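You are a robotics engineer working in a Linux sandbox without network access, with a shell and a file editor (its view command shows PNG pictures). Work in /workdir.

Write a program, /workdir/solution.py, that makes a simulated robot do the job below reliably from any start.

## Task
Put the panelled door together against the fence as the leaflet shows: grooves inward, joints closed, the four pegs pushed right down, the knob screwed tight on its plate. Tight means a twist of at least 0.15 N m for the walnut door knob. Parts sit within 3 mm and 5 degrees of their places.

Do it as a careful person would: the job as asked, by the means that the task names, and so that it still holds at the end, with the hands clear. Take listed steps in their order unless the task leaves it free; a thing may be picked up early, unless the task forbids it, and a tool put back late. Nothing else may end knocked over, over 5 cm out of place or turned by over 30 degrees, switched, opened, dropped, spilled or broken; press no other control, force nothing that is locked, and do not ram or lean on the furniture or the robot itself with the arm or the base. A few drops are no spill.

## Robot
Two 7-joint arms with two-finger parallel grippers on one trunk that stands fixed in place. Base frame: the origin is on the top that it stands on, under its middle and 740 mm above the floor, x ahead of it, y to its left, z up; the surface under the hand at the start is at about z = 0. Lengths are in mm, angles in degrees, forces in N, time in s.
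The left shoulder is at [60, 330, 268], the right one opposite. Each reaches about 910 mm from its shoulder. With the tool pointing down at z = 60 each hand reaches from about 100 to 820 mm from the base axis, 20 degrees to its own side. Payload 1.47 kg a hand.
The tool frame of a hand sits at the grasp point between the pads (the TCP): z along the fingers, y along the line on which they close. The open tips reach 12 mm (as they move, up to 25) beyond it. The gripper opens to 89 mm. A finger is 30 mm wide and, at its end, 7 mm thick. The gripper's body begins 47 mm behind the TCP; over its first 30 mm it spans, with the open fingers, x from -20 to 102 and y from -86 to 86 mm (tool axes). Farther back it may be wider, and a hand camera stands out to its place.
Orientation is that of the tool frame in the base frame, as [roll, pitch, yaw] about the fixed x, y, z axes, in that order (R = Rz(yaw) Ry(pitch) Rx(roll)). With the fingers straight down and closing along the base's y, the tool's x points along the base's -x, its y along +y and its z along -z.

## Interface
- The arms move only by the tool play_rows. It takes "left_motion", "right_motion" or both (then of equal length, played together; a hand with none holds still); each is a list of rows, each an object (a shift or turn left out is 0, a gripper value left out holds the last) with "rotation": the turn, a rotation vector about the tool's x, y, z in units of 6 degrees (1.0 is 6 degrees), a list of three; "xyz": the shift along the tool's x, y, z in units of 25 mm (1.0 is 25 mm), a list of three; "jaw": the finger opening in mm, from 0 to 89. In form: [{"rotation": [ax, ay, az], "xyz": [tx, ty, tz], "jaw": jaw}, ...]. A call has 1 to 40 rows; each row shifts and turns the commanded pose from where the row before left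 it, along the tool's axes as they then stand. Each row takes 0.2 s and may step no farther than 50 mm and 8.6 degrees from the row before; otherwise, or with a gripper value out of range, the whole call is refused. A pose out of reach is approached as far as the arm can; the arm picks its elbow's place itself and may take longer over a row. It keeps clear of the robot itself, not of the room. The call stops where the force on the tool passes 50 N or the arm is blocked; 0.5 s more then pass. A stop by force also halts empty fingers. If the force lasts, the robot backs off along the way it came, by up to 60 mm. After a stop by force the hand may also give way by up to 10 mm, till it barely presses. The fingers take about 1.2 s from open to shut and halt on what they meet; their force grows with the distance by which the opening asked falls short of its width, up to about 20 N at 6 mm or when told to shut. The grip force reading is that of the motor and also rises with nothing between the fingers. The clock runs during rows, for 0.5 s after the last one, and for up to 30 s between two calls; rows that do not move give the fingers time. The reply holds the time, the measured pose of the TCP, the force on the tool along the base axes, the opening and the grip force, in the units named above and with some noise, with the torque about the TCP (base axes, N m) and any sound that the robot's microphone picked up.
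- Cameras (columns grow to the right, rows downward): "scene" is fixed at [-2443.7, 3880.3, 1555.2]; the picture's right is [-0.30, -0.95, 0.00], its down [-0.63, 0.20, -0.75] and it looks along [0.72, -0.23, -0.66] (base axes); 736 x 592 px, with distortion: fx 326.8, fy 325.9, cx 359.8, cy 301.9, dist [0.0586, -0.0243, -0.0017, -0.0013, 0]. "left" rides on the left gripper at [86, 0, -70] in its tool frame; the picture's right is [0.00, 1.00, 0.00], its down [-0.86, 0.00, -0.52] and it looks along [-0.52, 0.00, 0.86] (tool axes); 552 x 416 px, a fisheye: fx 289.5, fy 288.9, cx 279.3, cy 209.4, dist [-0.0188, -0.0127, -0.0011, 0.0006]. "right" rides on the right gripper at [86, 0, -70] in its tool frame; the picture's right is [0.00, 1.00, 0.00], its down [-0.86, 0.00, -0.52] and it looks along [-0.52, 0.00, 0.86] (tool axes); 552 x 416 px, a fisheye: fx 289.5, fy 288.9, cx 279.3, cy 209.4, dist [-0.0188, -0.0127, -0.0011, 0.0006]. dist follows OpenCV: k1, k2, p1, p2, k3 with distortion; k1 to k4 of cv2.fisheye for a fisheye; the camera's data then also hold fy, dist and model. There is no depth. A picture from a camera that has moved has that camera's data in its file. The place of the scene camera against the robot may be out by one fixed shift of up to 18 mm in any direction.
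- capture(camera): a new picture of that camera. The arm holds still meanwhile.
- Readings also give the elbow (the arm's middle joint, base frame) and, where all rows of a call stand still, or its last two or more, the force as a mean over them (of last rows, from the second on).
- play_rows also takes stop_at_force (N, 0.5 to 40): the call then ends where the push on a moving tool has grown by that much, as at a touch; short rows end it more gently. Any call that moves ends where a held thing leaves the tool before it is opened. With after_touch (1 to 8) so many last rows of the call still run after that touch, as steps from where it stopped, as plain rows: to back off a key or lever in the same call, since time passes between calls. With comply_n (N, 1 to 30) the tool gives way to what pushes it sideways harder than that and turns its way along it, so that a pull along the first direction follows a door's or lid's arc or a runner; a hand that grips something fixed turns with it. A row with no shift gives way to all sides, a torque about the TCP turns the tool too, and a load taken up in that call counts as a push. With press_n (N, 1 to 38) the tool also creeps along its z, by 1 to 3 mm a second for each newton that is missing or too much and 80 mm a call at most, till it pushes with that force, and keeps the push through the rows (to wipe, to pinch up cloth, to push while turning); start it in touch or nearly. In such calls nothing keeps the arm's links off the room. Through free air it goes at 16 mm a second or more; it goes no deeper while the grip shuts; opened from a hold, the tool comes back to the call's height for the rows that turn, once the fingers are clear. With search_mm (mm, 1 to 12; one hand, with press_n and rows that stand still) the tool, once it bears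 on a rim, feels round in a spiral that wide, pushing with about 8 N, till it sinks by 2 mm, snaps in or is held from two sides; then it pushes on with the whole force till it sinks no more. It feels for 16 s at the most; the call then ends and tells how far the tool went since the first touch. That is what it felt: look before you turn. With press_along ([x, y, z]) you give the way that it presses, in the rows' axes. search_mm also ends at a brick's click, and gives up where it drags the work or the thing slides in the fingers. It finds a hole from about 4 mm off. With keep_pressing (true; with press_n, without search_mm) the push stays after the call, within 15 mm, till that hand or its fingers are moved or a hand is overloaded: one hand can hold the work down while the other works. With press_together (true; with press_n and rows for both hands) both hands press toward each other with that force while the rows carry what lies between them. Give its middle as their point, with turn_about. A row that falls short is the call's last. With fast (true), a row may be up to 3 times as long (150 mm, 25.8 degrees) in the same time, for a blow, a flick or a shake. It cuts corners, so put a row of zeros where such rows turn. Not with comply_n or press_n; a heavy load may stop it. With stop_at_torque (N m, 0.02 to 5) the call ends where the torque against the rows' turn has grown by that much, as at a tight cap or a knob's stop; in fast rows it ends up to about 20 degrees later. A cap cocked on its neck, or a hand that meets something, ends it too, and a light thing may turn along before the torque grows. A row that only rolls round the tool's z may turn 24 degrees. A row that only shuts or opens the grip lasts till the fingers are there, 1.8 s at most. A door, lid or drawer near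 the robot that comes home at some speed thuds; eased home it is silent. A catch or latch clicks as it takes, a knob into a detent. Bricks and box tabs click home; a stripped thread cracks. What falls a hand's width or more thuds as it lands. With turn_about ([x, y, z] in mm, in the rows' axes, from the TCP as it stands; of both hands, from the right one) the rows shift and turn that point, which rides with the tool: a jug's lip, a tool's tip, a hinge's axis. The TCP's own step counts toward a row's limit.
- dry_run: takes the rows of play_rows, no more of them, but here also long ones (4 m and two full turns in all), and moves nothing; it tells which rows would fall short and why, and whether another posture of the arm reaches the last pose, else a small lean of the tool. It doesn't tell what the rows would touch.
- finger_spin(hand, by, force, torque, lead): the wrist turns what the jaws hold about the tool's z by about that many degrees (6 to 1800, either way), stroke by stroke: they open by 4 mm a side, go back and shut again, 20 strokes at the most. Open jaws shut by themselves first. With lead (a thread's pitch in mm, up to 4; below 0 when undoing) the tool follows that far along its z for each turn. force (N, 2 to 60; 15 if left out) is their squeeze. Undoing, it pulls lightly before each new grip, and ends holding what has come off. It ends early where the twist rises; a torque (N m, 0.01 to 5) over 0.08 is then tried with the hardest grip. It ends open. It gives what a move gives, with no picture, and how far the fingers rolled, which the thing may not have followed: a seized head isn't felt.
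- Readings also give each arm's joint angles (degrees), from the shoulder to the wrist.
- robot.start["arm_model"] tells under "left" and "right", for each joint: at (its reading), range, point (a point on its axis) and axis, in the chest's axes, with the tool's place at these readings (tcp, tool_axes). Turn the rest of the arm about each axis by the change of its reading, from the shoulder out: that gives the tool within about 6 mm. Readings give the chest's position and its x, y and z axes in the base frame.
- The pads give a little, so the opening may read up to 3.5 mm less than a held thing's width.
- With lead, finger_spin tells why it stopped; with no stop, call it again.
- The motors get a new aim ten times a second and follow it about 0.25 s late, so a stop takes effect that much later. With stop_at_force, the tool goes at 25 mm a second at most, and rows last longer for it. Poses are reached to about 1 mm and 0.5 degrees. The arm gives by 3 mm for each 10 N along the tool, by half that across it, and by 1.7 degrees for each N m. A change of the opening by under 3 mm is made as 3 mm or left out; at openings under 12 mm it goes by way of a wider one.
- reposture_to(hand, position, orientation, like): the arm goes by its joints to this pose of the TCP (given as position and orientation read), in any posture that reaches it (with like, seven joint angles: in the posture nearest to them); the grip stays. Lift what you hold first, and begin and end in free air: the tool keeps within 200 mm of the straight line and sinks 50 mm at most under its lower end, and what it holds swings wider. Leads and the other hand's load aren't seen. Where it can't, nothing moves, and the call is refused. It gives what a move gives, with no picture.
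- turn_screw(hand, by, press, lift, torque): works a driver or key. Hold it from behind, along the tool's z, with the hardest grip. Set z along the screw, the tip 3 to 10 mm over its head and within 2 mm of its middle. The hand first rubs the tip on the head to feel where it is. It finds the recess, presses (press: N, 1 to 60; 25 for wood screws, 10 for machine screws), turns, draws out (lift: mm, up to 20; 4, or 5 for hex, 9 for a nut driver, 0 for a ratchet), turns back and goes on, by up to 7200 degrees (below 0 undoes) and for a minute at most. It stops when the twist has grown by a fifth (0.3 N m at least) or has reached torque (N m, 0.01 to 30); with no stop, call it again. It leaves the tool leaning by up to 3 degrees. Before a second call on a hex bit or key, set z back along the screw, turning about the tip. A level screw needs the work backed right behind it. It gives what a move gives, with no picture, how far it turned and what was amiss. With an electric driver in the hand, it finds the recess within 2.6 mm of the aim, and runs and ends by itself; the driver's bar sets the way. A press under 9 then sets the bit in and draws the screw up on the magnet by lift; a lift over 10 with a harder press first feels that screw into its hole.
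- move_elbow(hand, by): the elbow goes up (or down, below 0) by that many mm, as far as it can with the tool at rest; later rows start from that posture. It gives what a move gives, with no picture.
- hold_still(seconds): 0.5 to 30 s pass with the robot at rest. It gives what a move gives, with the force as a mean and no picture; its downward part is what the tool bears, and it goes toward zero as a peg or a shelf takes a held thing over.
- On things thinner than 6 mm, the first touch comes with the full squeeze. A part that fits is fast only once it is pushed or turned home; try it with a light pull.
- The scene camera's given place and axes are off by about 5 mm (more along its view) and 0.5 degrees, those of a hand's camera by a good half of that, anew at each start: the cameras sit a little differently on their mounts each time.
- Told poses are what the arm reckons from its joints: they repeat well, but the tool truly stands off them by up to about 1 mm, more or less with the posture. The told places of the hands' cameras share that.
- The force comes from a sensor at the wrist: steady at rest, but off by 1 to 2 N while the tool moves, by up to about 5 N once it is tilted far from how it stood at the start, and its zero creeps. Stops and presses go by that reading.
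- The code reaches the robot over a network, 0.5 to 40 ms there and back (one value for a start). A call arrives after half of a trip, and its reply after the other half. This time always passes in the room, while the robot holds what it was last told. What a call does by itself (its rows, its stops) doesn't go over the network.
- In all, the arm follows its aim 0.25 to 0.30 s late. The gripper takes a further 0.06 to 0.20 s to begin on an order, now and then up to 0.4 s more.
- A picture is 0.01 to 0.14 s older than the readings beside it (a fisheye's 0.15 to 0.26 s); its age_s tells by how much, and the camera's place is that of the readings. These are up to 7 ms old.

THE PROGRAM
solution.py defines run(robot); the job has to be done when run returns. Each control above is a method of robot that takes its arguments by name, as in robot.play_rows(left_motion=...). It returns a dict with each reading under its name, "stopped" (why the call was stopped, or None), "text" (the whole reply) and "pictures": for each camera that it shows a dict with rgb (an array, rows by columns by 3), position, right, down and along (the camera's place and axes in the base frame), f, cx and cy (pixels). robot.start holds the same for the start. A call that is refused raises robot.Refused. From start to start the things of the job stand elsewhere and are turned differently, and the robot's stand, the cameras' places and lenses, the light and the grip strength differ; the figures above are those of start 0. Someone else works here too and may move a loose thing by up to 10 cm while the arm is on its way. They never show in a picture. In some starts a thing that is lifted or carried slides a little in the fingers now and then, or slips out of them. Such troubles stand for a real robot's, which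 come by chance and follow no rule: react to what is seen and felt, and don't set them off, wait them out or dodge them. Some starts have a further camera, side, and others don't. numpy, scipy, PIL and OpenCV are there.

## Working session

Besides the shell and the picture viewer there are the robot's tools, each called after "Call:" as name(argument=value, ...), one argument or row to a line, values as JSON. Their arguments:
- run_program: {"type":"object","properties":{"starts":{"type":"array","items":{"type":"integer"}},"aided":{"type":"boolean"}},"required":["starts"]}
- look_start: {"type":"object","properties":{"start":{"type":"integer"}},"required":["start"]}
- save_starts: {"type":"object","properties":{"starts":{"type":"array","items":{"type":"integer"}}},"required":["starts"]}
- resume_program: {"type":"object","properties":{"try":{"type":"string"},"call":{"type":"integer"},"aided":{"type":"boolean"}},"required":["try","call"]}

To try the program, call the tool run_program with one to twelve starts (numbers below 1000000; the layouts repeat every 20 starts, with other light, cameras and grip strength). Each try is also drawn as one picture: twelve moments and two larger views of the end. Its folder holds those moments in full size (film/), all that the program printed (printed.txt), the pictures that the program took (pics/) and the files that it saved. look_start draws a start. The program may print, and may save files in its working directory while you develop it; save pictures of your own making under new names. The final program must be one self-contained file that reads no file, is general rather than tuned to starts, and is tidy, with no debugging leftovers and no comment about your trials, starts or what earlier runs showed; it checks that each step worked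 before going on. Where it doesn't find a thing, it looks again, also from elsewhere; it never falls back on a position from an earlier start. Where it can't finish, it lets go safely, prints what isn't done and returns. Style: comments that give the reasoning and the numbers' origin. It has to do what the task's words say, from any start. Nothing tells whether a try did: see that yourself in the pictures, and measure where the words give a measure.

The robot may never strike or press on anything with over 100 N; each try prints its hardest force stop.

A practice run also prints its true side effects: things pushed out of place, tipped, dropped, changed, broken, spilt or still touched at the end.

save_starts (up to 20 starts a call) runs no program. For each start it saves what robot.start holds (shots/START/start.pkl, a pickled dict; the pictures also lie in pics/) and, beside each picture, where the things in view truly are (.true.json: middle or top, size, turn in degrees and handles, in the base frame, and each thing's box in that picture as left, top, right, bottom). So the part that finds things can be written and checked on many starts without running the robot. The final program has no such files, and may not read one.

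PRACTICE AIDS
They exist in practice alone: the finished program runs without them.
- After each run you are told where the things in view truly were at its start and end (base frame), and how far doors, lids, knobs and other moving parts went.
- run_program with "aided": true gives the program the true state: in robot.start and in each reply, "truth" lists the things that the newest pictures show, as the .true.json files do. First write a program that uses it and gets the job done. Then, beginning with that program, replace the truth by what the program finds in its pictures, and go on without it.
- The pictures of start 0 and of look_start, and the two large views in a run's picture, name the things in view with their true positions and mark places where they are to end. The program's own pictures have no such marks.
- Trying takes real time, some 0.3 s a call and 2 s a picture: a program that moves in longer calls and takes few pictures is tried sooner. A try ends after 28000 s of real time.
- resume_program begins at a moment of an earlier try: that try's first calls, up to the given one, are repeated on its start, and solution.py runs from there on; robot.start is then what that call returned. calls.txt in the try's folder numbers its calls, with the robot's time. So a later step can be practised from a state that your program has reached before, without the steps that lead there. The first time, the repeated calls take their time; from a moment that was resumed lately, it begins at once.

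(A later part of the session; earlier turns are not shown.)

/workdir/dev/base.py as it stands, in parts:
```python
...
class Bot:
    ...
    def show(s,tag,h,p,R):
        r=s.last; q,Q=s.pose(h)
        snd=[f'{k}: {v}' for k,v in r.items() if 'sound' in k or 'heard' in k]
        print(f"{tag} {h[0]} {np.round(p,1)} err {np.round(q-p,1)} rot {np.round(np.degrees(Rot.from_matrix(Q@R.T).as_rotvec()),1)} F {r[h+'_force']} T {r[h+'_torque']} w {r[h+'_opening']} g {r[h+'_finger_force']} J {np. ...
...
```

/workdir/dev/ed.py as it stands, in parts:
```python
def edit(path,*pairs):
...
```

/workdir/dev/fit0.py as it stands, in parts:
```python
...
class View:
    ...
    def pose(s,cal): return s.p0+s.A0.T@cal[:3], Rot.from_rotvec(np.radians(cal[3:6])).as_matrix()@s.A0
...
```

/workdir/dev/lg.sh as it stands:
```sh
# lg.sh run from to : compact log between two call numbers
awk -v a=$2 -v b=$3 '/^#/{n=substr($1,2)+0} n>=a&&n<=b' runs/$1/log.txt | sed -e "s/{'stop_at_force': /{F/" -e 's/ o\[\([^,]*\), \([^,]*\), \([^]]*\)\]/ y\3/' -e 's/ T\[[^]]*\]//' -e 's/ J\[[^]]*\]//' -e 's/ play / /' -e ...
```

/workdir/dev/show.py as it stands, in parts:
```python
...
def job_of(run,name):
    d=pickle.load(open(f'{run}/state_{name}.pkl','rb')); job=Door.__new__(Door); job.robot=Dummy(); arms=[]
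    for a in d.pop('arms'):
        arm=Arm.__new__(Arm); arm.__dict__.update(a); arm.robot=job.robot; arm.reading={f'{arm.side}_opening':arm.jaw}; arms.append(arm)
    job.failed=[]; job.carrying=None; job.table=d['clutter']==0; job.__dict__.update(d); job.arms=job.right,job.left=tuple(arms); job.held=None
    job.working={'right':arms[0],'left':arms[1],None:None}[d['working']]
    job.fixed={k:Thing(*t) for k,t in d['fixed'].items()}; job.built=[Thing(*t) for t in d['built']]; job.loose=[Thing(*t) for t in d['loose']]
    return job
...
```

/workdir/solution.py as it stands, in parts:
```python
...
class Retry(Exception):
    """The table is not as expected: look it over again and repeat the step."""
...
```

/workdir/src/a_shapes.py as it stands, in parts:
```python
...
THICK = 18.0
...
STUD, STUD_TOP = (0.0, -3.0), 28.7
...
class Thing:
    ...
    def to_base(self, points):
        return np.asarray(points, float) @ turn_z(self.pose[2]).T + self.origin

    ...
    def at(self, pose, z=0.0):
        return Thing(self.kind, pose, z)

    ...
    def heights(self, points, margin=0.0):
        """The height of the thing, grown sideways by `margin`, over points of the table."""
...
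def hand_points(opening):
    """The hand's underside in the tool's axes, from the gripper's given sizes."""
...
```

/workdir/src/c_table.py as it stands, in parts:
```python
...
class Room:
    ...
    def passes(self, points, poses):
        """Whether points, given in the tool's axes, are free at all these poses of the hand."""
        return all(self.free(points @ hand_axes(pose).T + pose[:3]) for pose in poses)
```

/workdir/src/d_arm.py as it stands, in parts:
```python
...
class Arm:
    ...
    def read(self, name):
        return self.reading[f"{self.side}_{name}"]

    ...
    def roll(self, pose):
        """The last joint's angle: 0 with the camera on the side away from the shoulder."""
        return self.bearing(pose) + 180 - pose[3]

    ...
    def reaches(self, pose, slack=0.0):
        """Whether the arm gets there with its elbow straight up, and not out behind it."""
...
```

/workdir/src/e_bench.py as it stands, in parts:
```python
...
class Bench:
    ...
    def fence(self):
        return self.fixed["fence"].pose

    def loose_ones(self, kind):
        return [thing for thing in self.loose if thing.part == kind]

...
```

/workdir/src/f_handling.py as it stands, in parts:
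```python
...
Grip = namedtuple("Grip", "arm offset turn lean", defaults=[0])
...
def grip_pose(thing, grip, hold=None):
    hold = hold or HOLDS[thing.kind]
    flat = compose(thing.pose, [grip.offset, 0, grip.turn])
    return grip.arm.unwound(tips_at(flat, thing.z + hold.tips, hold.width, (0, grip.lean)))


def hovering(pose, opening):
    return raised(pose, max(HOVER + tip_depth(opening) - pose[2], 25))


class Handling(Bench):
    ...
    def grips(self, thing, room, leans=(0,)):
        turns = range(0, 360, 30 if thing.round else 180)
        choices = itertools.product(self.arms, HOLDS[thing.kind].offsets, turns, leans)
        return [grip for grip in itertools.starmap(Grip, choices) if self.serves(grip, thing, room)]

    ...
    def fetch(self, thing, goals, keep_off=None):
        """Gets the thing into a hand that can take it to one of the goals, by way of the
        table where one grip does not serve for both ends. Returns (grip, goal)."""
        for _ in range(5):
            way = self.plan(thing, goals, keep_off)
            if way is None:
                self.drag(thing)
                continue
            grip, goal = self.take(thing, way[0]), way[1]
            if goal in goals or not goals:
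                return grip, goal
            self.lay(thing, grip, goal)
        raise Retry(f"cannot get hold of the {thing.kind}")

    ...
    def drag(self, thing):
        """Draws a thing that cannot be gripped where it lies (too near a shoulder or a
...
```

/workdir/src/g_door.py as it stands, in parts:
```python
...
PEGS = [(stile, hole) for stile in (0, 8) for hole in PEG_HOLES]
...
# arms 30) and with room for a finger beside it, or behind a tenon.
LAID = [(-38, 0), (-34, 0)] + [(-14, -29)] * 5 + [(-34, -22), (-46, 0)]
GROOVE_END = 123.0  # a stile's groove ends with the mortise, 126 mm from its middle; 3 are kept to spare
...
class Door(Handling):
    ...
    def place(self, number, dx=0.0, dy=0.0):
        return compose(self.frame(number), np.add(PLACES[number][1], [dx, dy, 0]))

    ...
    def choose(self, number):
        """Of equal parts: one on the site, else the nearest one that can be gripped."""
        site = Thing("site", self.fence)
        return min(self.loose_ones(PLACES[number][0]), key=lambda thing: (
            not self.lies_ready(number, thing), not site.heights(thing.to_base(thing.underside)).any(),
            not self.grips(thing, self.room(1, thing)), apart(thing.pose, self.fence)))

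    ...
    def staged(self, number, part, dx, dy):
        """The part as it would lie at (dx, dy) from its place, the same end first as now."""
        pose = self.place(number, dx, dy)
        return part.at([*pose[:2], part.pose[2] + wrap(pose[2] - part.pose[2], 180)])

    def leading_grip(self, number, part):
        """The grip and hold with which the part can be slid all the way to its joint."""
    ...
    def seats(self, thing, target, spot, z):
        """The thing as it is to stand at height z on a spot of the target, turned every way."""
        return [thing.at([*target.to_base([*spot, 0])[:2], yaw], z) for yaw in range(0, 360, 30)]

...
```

```bash
cd /workdir; cp v/final_054.py solution.py; ls runs/055_start189; grep -n "fit 7" runs/055_start189/log.txt | head; W=170 bash dev/lg.sh 055_start189 285 345 x; grep -n "class Room" -A45 src/c_table.py; grep -n "def clutter" -A25 src/c_table.py
```

```text
calls.txt
film
film.png
log.txt
pics
pics.pkl
printed.txt
solution.py
state_1.pkl
state_10.pkl
state_11.pkl
state_12.pkl
state_13.pkl
state_14.pkl
state_15.pkl
state_2.pkl
state_3.pkl
state_4.pkl
state_5.pkl
state_6.pkl
state_7.pkl
state_8.pkl
state_9.pkl
434:> fit 7
#285 l t573.5 p[381.3,157.2,72.3] y-12.5 F[0.3,0.1,0.2] w0.0 g20.3 
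#286 l t576.3 p[388.2,243.0,319.9] y-15.1 F[0.2,0.0,-0.2] w0.0 g20.3 
#287 l t578.2 p[388.2,418.2,429.9] y15.1 F[0.1,-0.2,-0.5] w0.0 g20.1 
#288 r t580.2 p[388.2,-241.8,320.3] y15.0 F[-0.3,0.3,-0.1] w47.4 g0.0 
#289 r t584.3 p[296.4,-1.9,74.8] y8.9 F[-0.1,0.3,0.2] w47.4 g0.1 
#290 r t586.5 p[204.9,238.6,75.8] y2.9 F[0.1,0.3,-0.2] w47.4 g0.0 
#291 cap right -> pic 51
< knob stile[155.7 237. 182.5]
> seize knob stile[155.7 237. 182.5] G(right,-50.0,0)
#292 r {F8.0} t590.1 p[205.1,239.2,27.7] y2.4 F[0.2,0.3,0.0] w47.4 g0.0 
#293 r t591.5 p[205.2,239.2,27.7] y2.4 F[0.0,0.3,0.1] w35.8 g28.3 
#294 r t592.5 p[205.1,238.4,58.7] y2.4 F[-0.3,-0.3,-1.1] w35.8 g27.4 
> lay knob stile[155.7 236.6 182.4]z31 G(right,-49.6,0) knob stile[ 230.6 -159.1 -89.9]
#295 r t596.1 p[230.0,-108.9,59.9] y90.2 F[-0.1,0.0,-0.6] w35.8 g27.9 
#296 r {F10.0} t598.1 p[230.6,-109.0,28.0] y90.3 F[0.4,0.4,-0.8] w35.8 g26.9 
#297 r t599.3 p[230.5,-109.0,27.8] y90.3 F[0.2,0.5,-0.1] w47.7 g0.1 
#298 r t600.7 p[230.8,-109.9,73.3] y90.3 F[0.3,0.2,0.0] w47.7 g0.0 
#299 cap right -> pic 52
< knob stile[ 230.4 -158.5 270.4]
> inspect 8 knob stile[ 230.4 -158.5 270.4] ..
#300 r t604.6 p[255.1,-158.8,95.0] y0.3 F[0.3,0.4,0.3] w59.5 g0.1 
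#301 move r {'by': 60} t605.8 p[255.0,-158.6,94.9] y-0.1 F[-0.1,0.5,0.3] w59.5 g0.0 
#302 cap right -> pic 53
< knob stile[ 230.2 -158.9 270.4]
 off 8 [-47.68 0.79 0.28]
> enter 8 knob stile[ 230.2 -158.9 270.4] G(right,0.0,0) ..
> seize knob stile[ 230.2 -158.9 270.4] G(right,0.0,0) .. 7
#303 r t609.6 p[230.7,-158.3,74.8] y90.3 F[-0.5,0.0,0.1] w42.2 g0.0 
#304 r {F8.0} t612.4 p[230.3,-159.2,28.4] y90.2 F[0.2,0.2,0.2] w42.2 g0.0 
#305 r t613.6 p[230.1,-159.4,27.9] y90.2 F[0.1,0.2,0.1] w35.8 g27.9 
> glide 8 knob stile[ 230.3 -158.5 270.3] G(right,0.5,0) .. -34 0.0 10
#306 r {F10.0} t616.0 p[242.8,-160.3,27.6] y90.2 F[-0.3,0.4,0.4] w35.8 g28.3 
> glide 8 knob stile[ 243.2 -159.7 270.1]z-1 G(right,0.5,0) .. -18.0 0.0 4.5
#307 r {F4.5} t618.8 p[259.9,-160.5,27.3] y90.2 F[-0.5,-0.9,1.1] w35.8 g27.6 
#308 r t619.8 p[259.5,-160.5,27.5] y90.2 F[-1.9,0.3,1.0] w40.0 g0.1 
#309 r t621.1 p[259.7,-160.4,74.3] y90.2 F[0.0,0.3,0.4] w40.3 g0.1 
> push [ 241.91 -159.86 0.08] 24.014872492976025 12 70
#310 r t624.8 p[222.4,-159.6,68.7] y0.0 F[0.2,-0.1,0.1] w70.4 g0.1 
#311 r {F8.0} t627.4 p[221.7,-159.9,22.2] y0.0 F[0.1,-0.1,0.2] w70.4 g0.1 
#312 r {F12.0} t632.0 p[245.6,-160.2,21.5] y0.0 F[-0.7,0.6,0.7] w70.1 g0.0 stopped in row 20 (right hand): the force on the tool changed by as much as was asked; the comm
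#313 r t633.9 p[221.8,-160.3,69.4] y-0.1 F[0.0,0.2,0.3] w70.1 g0.0 
> inspect 8 knob stile[ 278.6 -159.8 270.1] ..
#314 r t635.8 p[303.5,-159.4,95.1] y-0.1 F[-0.1,0.2,0.0] w60.2 g0.2 
#315 cap right -> pic 54
< knob stile[ 277.6 -160.1 270. ]
 off 8 [-0.36 0.07 -0.12]
=== state 9 after call 315
> peg hinge stile[ 420.2 -159.7 90.1] (-113.0,4.0)
> take peg[406.8 192.8 0.1]z4 G(right,0.0,240)
#316 r t639.6 p[406.2,193.2,78.4] y60.2 F[-0.1,-0.1,0.3] w17.6 g0.0 
#317 cap right -> pic 55
< peg[408.1 193.5 0.1]z4
> seize peg[408.1 193.5 0.1]z4 G(right,0.0,240)
#318 r {F8.0} t641.6 p[408.1,193.9,53.6] y60.2 F[-0.1,-0.1,0.2] w17.6 g0.1 
#319 r t642.8 p[408.1,193.9,53.6] y60.2 F[-0.1,-0.1,0.1] w8.0 g28.0 
#320 r t643.8 p[407.4,193.5,85.1] y60.2 F[-0.2,0.1,0.1] w8.0 g27.6 
#321 r t646.5 p[415.9,-230.3,85.0] y60.1 F[-0.3,0.2,0.5] w8.0 g27.7 
#322 r t648.1 p[416.5,-272.7,86.6] y60.2 F[-0.3,0.1,0.1] w8.0 g28.0 
> thread right hole[ 416.4 -272.7 90.1]z18 (0,0) 0.0 18.0
#323 cap right -> pic 56
< hole[ 417.5 -274.2 90.1]z18
#324 r t649.1 p[419.3,-272.0,79.3] y60.2 F[-0.2,0.0,0.2] w8.0 g28.2 
#325 r {F4.0} t652.1 p[419.2,-272.5,62.5] y60.2 F[0.2,0.2,0.3] w8.0 g28.1 
#326 r {F15.0} t654.3 p[419.2,-272.2,49.3] y60.2 F[-2.5,0.0,5.6] w8.0 g27.6 
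#327 r t655.7 p[419.1,-272.2,49.3] y60.2 F[-0.2,0.0,0.2] w19.5 g0.1 
#328 r t657.1 p[419.0,-271.9,74.9] y60.2 F[0.0,0.3,0.2] w19.5 g0.0 
> press_top peg[ 417.5 -274.2 360.1] 25.0
#329 r t658.8 p[417.5,-274.4,87.6] y60.2 F[-0.1,0.2,0.2] w0.0 g22.9 
#330 r {F25.0} t663.0 p[418.8,-274.5,61.9] y60.2 F[-5.0,-0.3,13.8] w0.0 g22.3 
#331 r t664.4 p[417.3,-273.9,88.0] y60.2 F[0.1,-0.1,0.2] w0.0 g22.7 
 EXCESS peg -0.5
=== state 10 after call 331
> peg hinge stile[ 420.2 -159.7 90.1] (113.0,4.0)
> take peg[406.7 236.8 0.1]z4 G(right,0.0,240)
#332 r t667.1 p[412.7,24.2,77.9] y60.1 F[0.1,0.1,-0.4] w17.9 g0.0 
#333 r t669.1 p[408.4,236.8,78.4] y60.0 F[0.0,-0.2,0.0] w17.9 g0.1 
#334 cap right -> pic 57
< peg[408.4 236.3 0.1]z4
> seize peg[408.4 236.3 0.1]z4 G(right,0.0,240)
#335 r {F8.0} t671.2 p[409.3,236.3,53.3] y60.0 F[0.1,0.1,0.3] w17.9 g0.1 
#336 r t672.6 p[409.3,236.2,53.2] y60.0 F[-0.2,0.1,0.3] w8.0 g27.6 
#337 r t673.6 p[409.6,236.4,86.0] y60.0 F[0.4,0.2,0.2] w8.0 g28.1 
#338 r t676.4 p[415.0,-46.5,86.2] y60.0 F[0.0,0.2,0.1] w8.0 g28.6 
> thread right hole[416. -46.7 90.1]z18 (0,0) 0.0 18.0
#339 cap right -> pic 58
< hole[418. -48. 90.1]z18
#340 r t677.5 p[419.1,-47.3,79.5] y60.0 F[-0.1,0.2,0.1] w8.0 g28.1 
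#341 r {F4.0} t680.5 p[419.1,-47.1,62.2] y60.0 F[-0.1,0.5,0.5] w8.0 g27.8 
#342 r {F15.0} t682.7 p[419.0,-46.6,48.9] y60.0 F[-2.0,-0.6,5.4] w8.0 g28.3 
#343 r t684.3 p[418.9,-46.7,48.9] y60.0 F[0.1,0.2,0.4] w19.5 g0.1 
#344 r t685.7 p[419.1,-47.2,75.7] y60.0 F[0.1,0.0,-0.1] w19.5 g0.0 
> press_top peg[418. -48. 360.] 25.0
#345 r t687.4 p[417.8,-48.1,86.9] y59.9 F[0.1,0.6,0.2] w0.0 g22.3 
142:class Room:
143-    """Tells where a hand or a thing has `margin` mm to spare on all sides."""
144-
145-    def __init__(self, clutter, things, margin):
146-        self.heights = np.maximum(cv2.dilate(clutter, blob(margin + 4)), height_map(things, margin))
147-
148-    def free(self, points):
149-        heights = self.heights[cells_at(points)]
150-        return not np.any((heights > 0) & (points[..., 2] < heights + 1))
151-
152-    def takes(self, thing):
153-        return self.free(thing.to_base(thing.underside))
154-
155-    def passes(self, points, poses):
156-        """Whether points, given in the tool's axes, are free at all these poses of the hand."""
157-        return all(self.free(points @ hand_axes(pose).T + pose[:3]) for pose in poses)
158-
159-
133:    def clutter(self, known):
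134-        """How high whatever else there is may stand: walls, the arms' bases, a mug."""
135-        heights = np.full(GRID.shape[:2], TALL, np.float32)
136-        for z in (160, 100, 50, 0):
137-            heights[self.see_through(z) > 0.5] = z
138-        heights[height_map(known, 14) > 0] = 0
139-        return cv2.morphologyEx(heights, cv2.MORPH_OPEN, blob(8))
140-
141-
142-class Room:
143-    """Tells where a hand or a thing has `margin` mm to spare on all sides."""
144-
145-    def __init__(self, clutter, things, margin):
146-        self.heights = np.maximum(cv2.dilate(clutter, blob(margin + 4)), height_map(things, margin))
147-
148-    def free(self, points):
149-        heights = self.heights[cells_at(points)]
150-        return not np.any((heights > 0) & (points[..., 2] < heights + 1))
151-
152-    def takes(self, thing):
153-        return self.free(thing.to_base(thing.underside))
154-
155-    def passes(self, points, poses):
156-        """Whether points, given in the tool's axes, are free at all these poses of the hand."""
157-        return all(self.free(points @ hand_axes(pose).T + pose[:3]) for pose in poses)
158-
```

```bash
cd /workdir; sed -n '/^> fit 7/,/^> fit 8/p' runs/055_start189/log.txt | grep -v '^#' | cut -c1-170 | head -40; cat > /tmp/t1.py <<'E'
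exec(open('dev/show.py').read())
job=job_of('runs/055_start189','7')
print(job.fence,[ (t.kind,t.pose.round(1)) for t in job.loose])
part=job.loose_ones('end rail')[0]
laid=job.place(7,*LAID[7]); print(laid)
for m in (5,1):
  room=job.room(m,part)
  print(m,'here',[(g.arm.side,g.offset,g.turn) for g in job.grips(part,room)])
  for turn in (0,180):
    print(' there',turn,[(g.arm.side,g.offset,g.turn) for g in job.grips(part.at(laid+[0,0,turn]),room)])
for turn in (0,180):
  for off in (0,18,-18,35,-35):
    for gt in (0,180):
      g=Grip(job.right,off,gt); p=grip_pose(part.at(laid+[0,0,turn]),g)
      print(turn,off,gt,p.round(0),round(job.right.roll(p)),job.right.reaches(p),job.right.reaches(hovering(p,36)),[job.room(m,part).passes(hand_points(46),[p]) for m in (0,1,2,3,4,5)])
im=np.clip(job.room(1,part).heights*4,0,255).astype(np.uint8); print(im.shape)
cv2.imwrite('v/a.png',cv2.resize(im[::-1,::-1],None,fx=1.5,fy=1.5,interpolation=0))
E
python3 /tmp/t1.py
```

```text
> fit 7
> find_groove end rail[263.7 338.4  29.9]
> measure right end rail[263.7 338.4  29.9]
< end rail[264.7 339.3  29.7]
> bring end rail[264.7 339.3  29.7] ..
> take end rail[264.7 339.3  29.7] G(right,0.0,180)
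> measure right end rail[264.7 339.3  29.7]
< end rail[264.7 338.2  29.8]
> seize end rail[264.7 338.2  29.8] G(right,0.0,180)
> lay end rail[265.6 338.1  29.8]z32 G(right,-0.3,180) end rail[ 316.1 -295.5    0.1]
> measure right end rail[ 316.  -295.4    0.1]
< end rail[ 315.  -295.3    0.1]
> inspect 7 end rail[ 315.  -295.3    0.1] ..
> measure left end rail[ 315.  -295.3    0.1] ..
< end rail[ 313.7 -294.6    0.1]
  off 7 [-34.81 -22.56   0.06]
> enter 7 end rail[ 313.7 -294.6    0.1] G(left,-79.5,180) ..
> seize end rail[ 313.7 -294.6    0.1] G(left,-79.5,180) .. 7
> glide 7 end rail[ 313.7 -294.3    0.1] G(left,-79.6,180) .. -30 -11.281629708227584 10
> glide 7 end rail[ 318.4 -283.3    0.1] G(left,-79.6,180) .. -30 0.0 10
> glide 7 end rail[ 318.6 -272.1    0.1] G(left,-79.6,180) .. 4 0.0 8
> inspect 7 end rail[ 352.5 -271.9    0.1] ..
> measure left end rail[ 352.5 -271.9    0.1] ..
< end rail[ 348.7 -272.3   -0.2]
  off 7 [ 0.32  0.48 -0.29]
> press_top end rail[ 348.7 -272.3   -0.2]z5 5
  EXCESS end rail -1.3
=== state 8 after call 284
> fit 8
[ 440.24 -160.95    0.08] [('knob stile', array([154.4, 237.1, 182.6])), ('end rail', array([263.7, 338.4,  29.9])), ('knob', array([ 424.9, -362.5,   -9.3])), ('plate', array([ 374.5, -561.2,   -0.2])), ('peg', array([406.8, 192.8,   0.1])), ('peg', array([406.7, 236.8,   0.1])), ('peg', array([450.8, 192.9,   0.1])), ('peg', array([450.7, 236.9,   0.1]))]
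[ 316.06 -295.47    0.08]
5 here [('right', -18, 180), ('right', -35, 180)]
 there 0 []
 there 180 []
1 here [('right', 0, 180), ('right', -18, 180), ('right', -35, 180)]
 there 0 [('right', 0, 180), ('right', 18, 180), ('right', -18, 180), ('right', 35, 180), ('left', 0, 0), ('left', 0, 180), ('left', 18, 0), ('left', 18, 180), ('left', -18, 0), ('left', -18, 180), ('left', 35, 0), ('left', 35, 180), ('left', -35, 0), ('left', -35, 180)]
 there 180 [('right', 0, 0), ('right', 18, 0), ('right', -18, 0), ('right', -35, 0), ('left', 0, 0), ('left', 0, 180), ('left', 18, 0), ('left', 18, 180), ('left', -18, 0), ('left', -18, 180), ('left', 35, 0), ('left', 35, 180), ('left', -35, 0), ('left', -35, 180)]
0 0 0 [ 316. -295.   28.  360.    0.    0.] -172 False False [True, True, False, False, False, False]
0 0 180 [ 316. -295.   28.  180.    0.    0.] 8 True True [True, True, False, False, False, False]
0 18 0 [ 334. -295.   28.  360.    0.    0.] -173 False False [True, True, True, False, False, False]
0 18 180 [ 334. -295.   28.  180.    0.    0.] 7 True True [True, True, True, False, False, False]
0 -18 0 [ 298. -296.   28.  360.    0.    0.] -172 False False [True, True, False, False, False, False]
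0 -18 180 [ 298. -296.   28.  180.    0.    0.] 8 True True [True, True, False, False, False, False]
0 35 0 [ 351. -295.   28.  360.    0.    0.] -173 False False [True, True, True, False, False, False]
0 35 180 [ 351. -295.   28.  180.    0.    0.] 7 True True [True, True, True, False, False, False]
0 -35 0 [ 281. -296.   28.  360.    0.    0.] -171 False False [True, True, True, True, False, False]
0 -35 180 [ 281. -296.   28.  180.    0.    0.] 9 False True [True, True, True, True, False, False]
180 0 0 [ 316. -295.   28.  180.    0.    0.] 8 True True [True, True, False, False, False, False]
180 0 180 [ 316. -295.   28.  360.    0.    0.] -172 False False [True, True, False, False, False, False]
180 18 0 [ 298. -296.   28.  180.    0.    0.] 8 True True [True, True, False, False, False, False]
180 18 180 [ 298. -296.   28.  360.    0.    0.] -172 False False [True, True, False, False, False, False]
180 -18 0 [ 334. -295.   28.  180.    0.    0.] 7 True True [True, True, True, False, False, False]
180 -18 180 [ 334. -295.   28.  360.    0.    0.] -173 False False [True, True, True, False, False, False]
180 35 0 [ 281. -296.   28.  180.    0.    0.] 9 False True [True, True, True, True, False, False]
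180 35 180 [ 281. -296.   28.  360.    0.    0.] -171 False False [True, True, True, True, False, False]
180 -35 0 [ 351. -295.   28.  180.    0.    0.] 7 True True [True, True, True, False, False, False]
180 -35 180 [ 351. -295.   28.  360.    0.    0.] -173 False False [True, True, True, False, False, False]
(460, 910)
```

```bash
cd /workdir; cat > /tmp/t2.py <<'E'
exec(open('dev/show.py').read())
import glob,re
seen=set()
for f in sorted(glob.glob('runs/05[0-5]_start*/state_7.pkl'),reverse=True)+sorted(glob.glob('runs/04*_start*/state_7.pkl'),reverse=True):
  run=os.path.dirname(f); n=int(run.split('start')[1])
  if n in seen: continue
  seen.add(n)
  try: job=job_of(run,'7')
  except Exception as e: print(run,e); continue
  part=job.loose_ones('end rail')[0]; out=[]
  for dy in (-22,-26):
    LAID[7]=(-34,dy); laid=job.place(7,*LAID[7]); at=part.at(laid); home=part.at(job.place(7))
    moved=[t for t in job.loose if t is not part and (at.heights(t.to_base(t.underside),40).any() or home.heights(t.to_base(t.underside),15).any())]
    keep=job.loose; job.loose=[t for t in keep if t not in moved]
    best=max([m for m in range(0,9) if any(abs(g.offset)<1 for g in job.grips(at,job.room(m,part)))],default=-1)
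    try: g,_=job.leading_grip(7,at); lead=(g.arm.side[0],g.turn,g.lean)
    except Retry: lead=None
    job.loose=keep
    out.append((best,lead,[t.kind for t in moved]))
  print(n,n%20,out[0],out[1] if out[0][1:]!=out[1][1:] else out[1][0],flush=True)
E
timeout 200 python3 /tmp/t2.py
```

```text
Traceback (most recent call last):
  File "/tmp/t2.py", line 5, in <module>
    run=os.path.dirname(f); n=int(run.split('start')[1])
        ^^
NameError: name 'os' is not defined. Did you forget to import 'os'?
```

```bash
cd /workdir; sed -i 's/import glob,re/import glob,re,os/' /tmp/t2.py; timeout 200 python3 /tmp/t2.py
```

```text
189 9 (1, ('l', 180, 0), []) (5, ('l', 180, 0), ['knob'])
177 17 (-1, ('r', 180, -24), []) -1
172 12 (1, ('r', 180, -6), []) 5
168 8 (3, ('r', 180, 0), []) 7
166 6 (1, ('l', 180, 0), []) 5
164 4 (2, ('r', 180, -6), []) (6, ('r', 180, -6), ['knob'])
163 3 (2, ('r', 180, -6), []) 6
162 2 (2, ('r', 180, 0), []) 6
161 1 (3, ('r', 180, 0), []) 7
160 0 (2, ('r', 180, 0), []) 6
158 18 (3, ('l', 180, 0), []) 7
157 17 (-1, ('r', 180, -24), []) -1
152 12 (2, ('r', 180, -6), []) 6
167 7 (4, ('l', 180, 0), []) 8
165 5 (1, ('l', 180, 0), []) 5
159 19 (2, ('r', 180, 0), []) 6
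156 16 (2, ('r', 180, -6), []) 6
155 15 (5, ('l', 180, 0), []) 8
154 14 (3, ('r', 180, -6), ['knob']) 7
153 13 (1, ('r', 180, 0), []) 5
147 7 (2, ('l', 180, 0), []) 6
145 5 (2, ('l', 180, 0), []) 6
119 19 (5, ('r', 180, 0), []) 8
118 18 (2, ('l', 180, 0), []) 6
117 17 (-1, ('r', 180, -24), []) -1
116 16 (2, ('r', 180, -6), []) 6
115 15 (3, ('l', 180, 0), []) 7
114 14 (2, ('r', 180, -6), ['knob']) 6
113 13 (2, ('r', 180, 0), []) 6
112 12 (4, ('r', 180, -6), []) 8
111 11 (1, ('r', 180, 0), []) 5
110 10 (4, ('r', 180, 0), []) 8
109 9 (3, ('l', 180, 0), []) 7
106 6 (1, ('l', 180, 0), []) (5, ('l', 180, 0), ['knob'])
```

```bash
cd /workdir; cat > /tmp/t3.py <<'E'
exec(open('dev/show.py').read())
import glob,re,os
from multiprocessing import Pool
LAID[7]=(-34,-25)
def one(run):
  out=[]
  for n in range(1,15):
    try: job=job_of(run,str(n))
    except Exception as e: out.append('?'); continue
    if len(job.built)!=n: out.append('?'); continue
    try:
      if n<9:
        part=job.choose(n); laid=job.place(n,*LAID[n]); at=part.at(laid); home=part.at(job.place(n))
        moved=[t for t in job.loose if t is not part and (at.heights(t.to_base(t.underside),40).any() or home.heights(t.to_base(t.underside),15).any())]
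        job.loose=[t for t in job.loose if t not in moved]; goals=[at]
      elif n<13:
        s,h=PEGS[n-9]; part=job.loose_ones('peg')[0]; goals=job.seats(part,job.built[s],h,0.0)[:1]; moved=[]
      elif n==13:
        part=job.loose_ones('plate')[0]; goals=job.seats(part,job.built[8],STUD,THICK)[:1]; moved=[]
      else:
        part=job.loose_ones('knob')[0]; p=job.built[-1]; goals=job.seats(part,p,(0,0),p.top)[:1]; moved=[]
      best=next((m for m in (8,5,3,2,1,0) if any(job.grips(g,job.room(m,part)) for g in goals)),-1)
      out.append(str(best)+('k' if any(t.kind=='knob' for t in moved) else ''))
    except Exception as e: out.append('E')
  return run[5:]+' '+' '.join(out)
runs=sorted(glob.glob('runs/05[235]_start*'))
with Pool(4) as p:
  for r in p.imap(one,runs): print(r,flush=True)
E
nproc; timeout 250 python3 /tmp/t3.py
```

```text
2
052_start145 8 8 8 8 8 8 5 8 8 8 8 8 8 8
052_start147 8 8 8 8 8 8 5 8 8 8 8 8 8 8
052_start152 8 ? ? ? ? ? ? ? ? ? ? ? ? ?
052_start153 8 8 8 8 8 8 5 8 8 8 8 8 8 8
052_start154 8 8 8 8 8 8 5k 8 8 8 8 8 8 8
052_start155 8 8 8 8 8 8 8 8 8 8 8 8 8 8
052_start156 8 8 8 8 8 8 5 8 8 8 8 8 8 8
052_start157 8 8 8 8 8 8 ? ? ? ? ? ? ? ?
052_start158 8 8 8 8 8 8 5 8 8 8 8 8 8 8
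052_start159 8 8 8 8 8 8 3 8 8 8 8 8 8 8
052_start165 8 8 8 8 8 8 5 8 8 8 8 8 8 8
052_start167 8 8 8 8 8 8 5 8 8 8 8 8 8 8
053_start152 8 8 8 8 8 8 5 8 8 8 8 8 8 8
053_start157 8 8 8 8 8 8 3 8 8 8 8 8 8 8
053_start158 8 8 8 8 8 8 5 8 8 8 8 8 8 8
053_start160 8 8 8 8 8 8 5 8 8 8 8 8 8 8
053_start161 8 8 8 8 8 8 5 8 8 8 8 8 8 8
053_start162 8 8 8 8 8 8 5 8 8 8 8 8 8 8
053_start163 8 8 8 8 8 8 5 8 8 8 8 8 8 8
053_start164 8 8 8 8 8 8 5k 8 8 8 8 8 8 8
053_start166 8 8 8 8 8 8 3 8 8 8 8 8 8 8
053_start168 8 8 8 8 8 8 5 8 8 8 8 8 8 8
053_start172 8 8 8 8 8 8 5 8 8 8 8 8 8 8
053_start177 8 8 8 8 8 8 5 8 8 8 8 8 8 8
055_start189 8 8 8 8 8 8 5 8 8 8 8 8 8 8
```

```bash
cd /workdir; cat > /tmp/t4.py <<'E'
exec(open('dev/show.py').read())
import glob,re,os
for run in sorted(glob.glob('runs/0[45]*_start1[157]7'))+['runs/053_start172','runs/053_start163']:
  try: job=job_of(run,'7')
  except Exception as e: continue
  part=job.loose_ones('end rail')[0]
  for dy in (-22,-25,-26):
    LAID[7]=(-34,dy); at=part.at(job.place(7,*LAID[7]))
    g,h=job.leading_grip(7,at)
    poses=[grip_pose(job.staged(7,at,dx,dy),g,h) for dx in (-34,0)]
    slack=min(s for s in range(-30,1) if all(g.arm.reaches(p,s) for p in poses))
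    print(run[5:],job.fence.round(),dy,g.arm.side,g.lean,'slack',slack,[(x.arm.side[0],x.offset,x.turn) for x in job.grips(at,job.room(3,part))])
E
timeout 250 python3 /tmp/t4.py
```

```text
041_start117 [ 391. -211.   -0.] -22 right -24 slack -14 []
041_start117 [ 391. -211.   -0.] -25 right -24 slack -14 [('r', 35, 180), ('l', -18, 0), ('l', -18, 180), ('l', -35, 180)]
041_start117 [ 391. -211.   -0.] -26 right -24 slack -14 [('r', 35, 180), ('l', -18, 0), ('l', -18, 180), ('l', -35, 180)]
053_start157 [ 390. -210.    0.] -22 right -24 slack -13 []
053_start157 [ 390. -210.    0.] -25 right -24 slack -13 [('r', 35, 180), ('l', -18, 0), ('l', -18, 180), ('l', -35, 180)]
053_start157 [ 390. -210.    0.] -26 right -24 slack -13 [('r', 35, 180), ('l', -35, 180)]
053_start177 [ 390. -211.   -0.] -22 right -24 slack -14 [('r', 35, 180), ('l', -18, 0), ('l', -18, 180), ('l', -35, 180)]
053_start177 [ 390. -211.   -0.] -25 right -24 slack -14 [('r', 35, 180), ('l', -18, 0), ('l', -18, 180), ('l', -35, 180)]
053_start177 [ 390. -211.   -0.] -26 right -24 slack -14 [('r', 35, 180), ('l', -18, 0), ('l', -18, 180), ('l', -35, 180)]
053_start172 [ 491. -210.    0.] -22 right -6 slack -25 []
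053_start172 [ 491. -210.    0.] -25 right -6 slack -25 [('r', 0, 180), ('r', 18, 180), ('r', -18, 180), ('r', 35, 180), ('r', -35, 180)]
053_start172 [ 491. -210.    0.] -26 right -6 slack -25 [('r', 0, 180), ('r', 18, 180), ('r', -18, 180), ('r', 35, 180), ('r', -35, 180)]
053_start163 [ 491. -210.   -0.] -22 right -6 slack -23 [('r', -18, 180), ('r', -35, 180)]
053_start163 [ 491. -210.   -0.] -25 right -6 slack -23 [('r', 0, 180), ('r', 18, 180), ('r', -18, 180), ('r', 35, 180), ('r', -35, 180)]
053_start163 [ 491. -210.   -0.] -26 right -6 slack -23 [('r', 0, 180), ('r', 18, 180), ('r', -18, 180), ('r', 35, 180), ('r', -35, 180)]
```

```bash
cd /workdir; python3 - <<'E'
import sys; sys.path.insert(0,'dev'); from ed import edit
edit('g_door.py','[(-34, -22), (-46, 0)]','[(-34, -25), (-46, 0)]')
edit('f_handling.py','''            if way is None:
                self.drag(thing)
''','''            if way is None:
                if goals and not any(self.grips(goal, self.room(1, thing)) for goal in goals):
                    raise Retry(f"no room for the fingers at the {thing.kind}'s place")
                self.drag(thing)
''')
E
python3 dev/mk.py; awk 'length>120' solution.py; diff v/final_054.py solution.py; python3 -c "import ast;ast.parse(open('solution.py').read())"; cp solution.py v/final_056.py
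```

```text
1245a1246,1247
>                 if goals and not any(self.grips(goal, self.room(1, thing)) for goal in goals):
>                     raise Retry(f"no room for the fingers at the {thing.kind}'s place")
1495c1497
< LAID = [(-38, 0), (-34, 0)] + [(-14, -29)] * 5 + [(-34, -22), (-46, 0)]
---
> LAID = [(-38, 0), (-34, 0)] + [(-14, -29)] * 5 + [(-34, -25), (-46, 0)]
```

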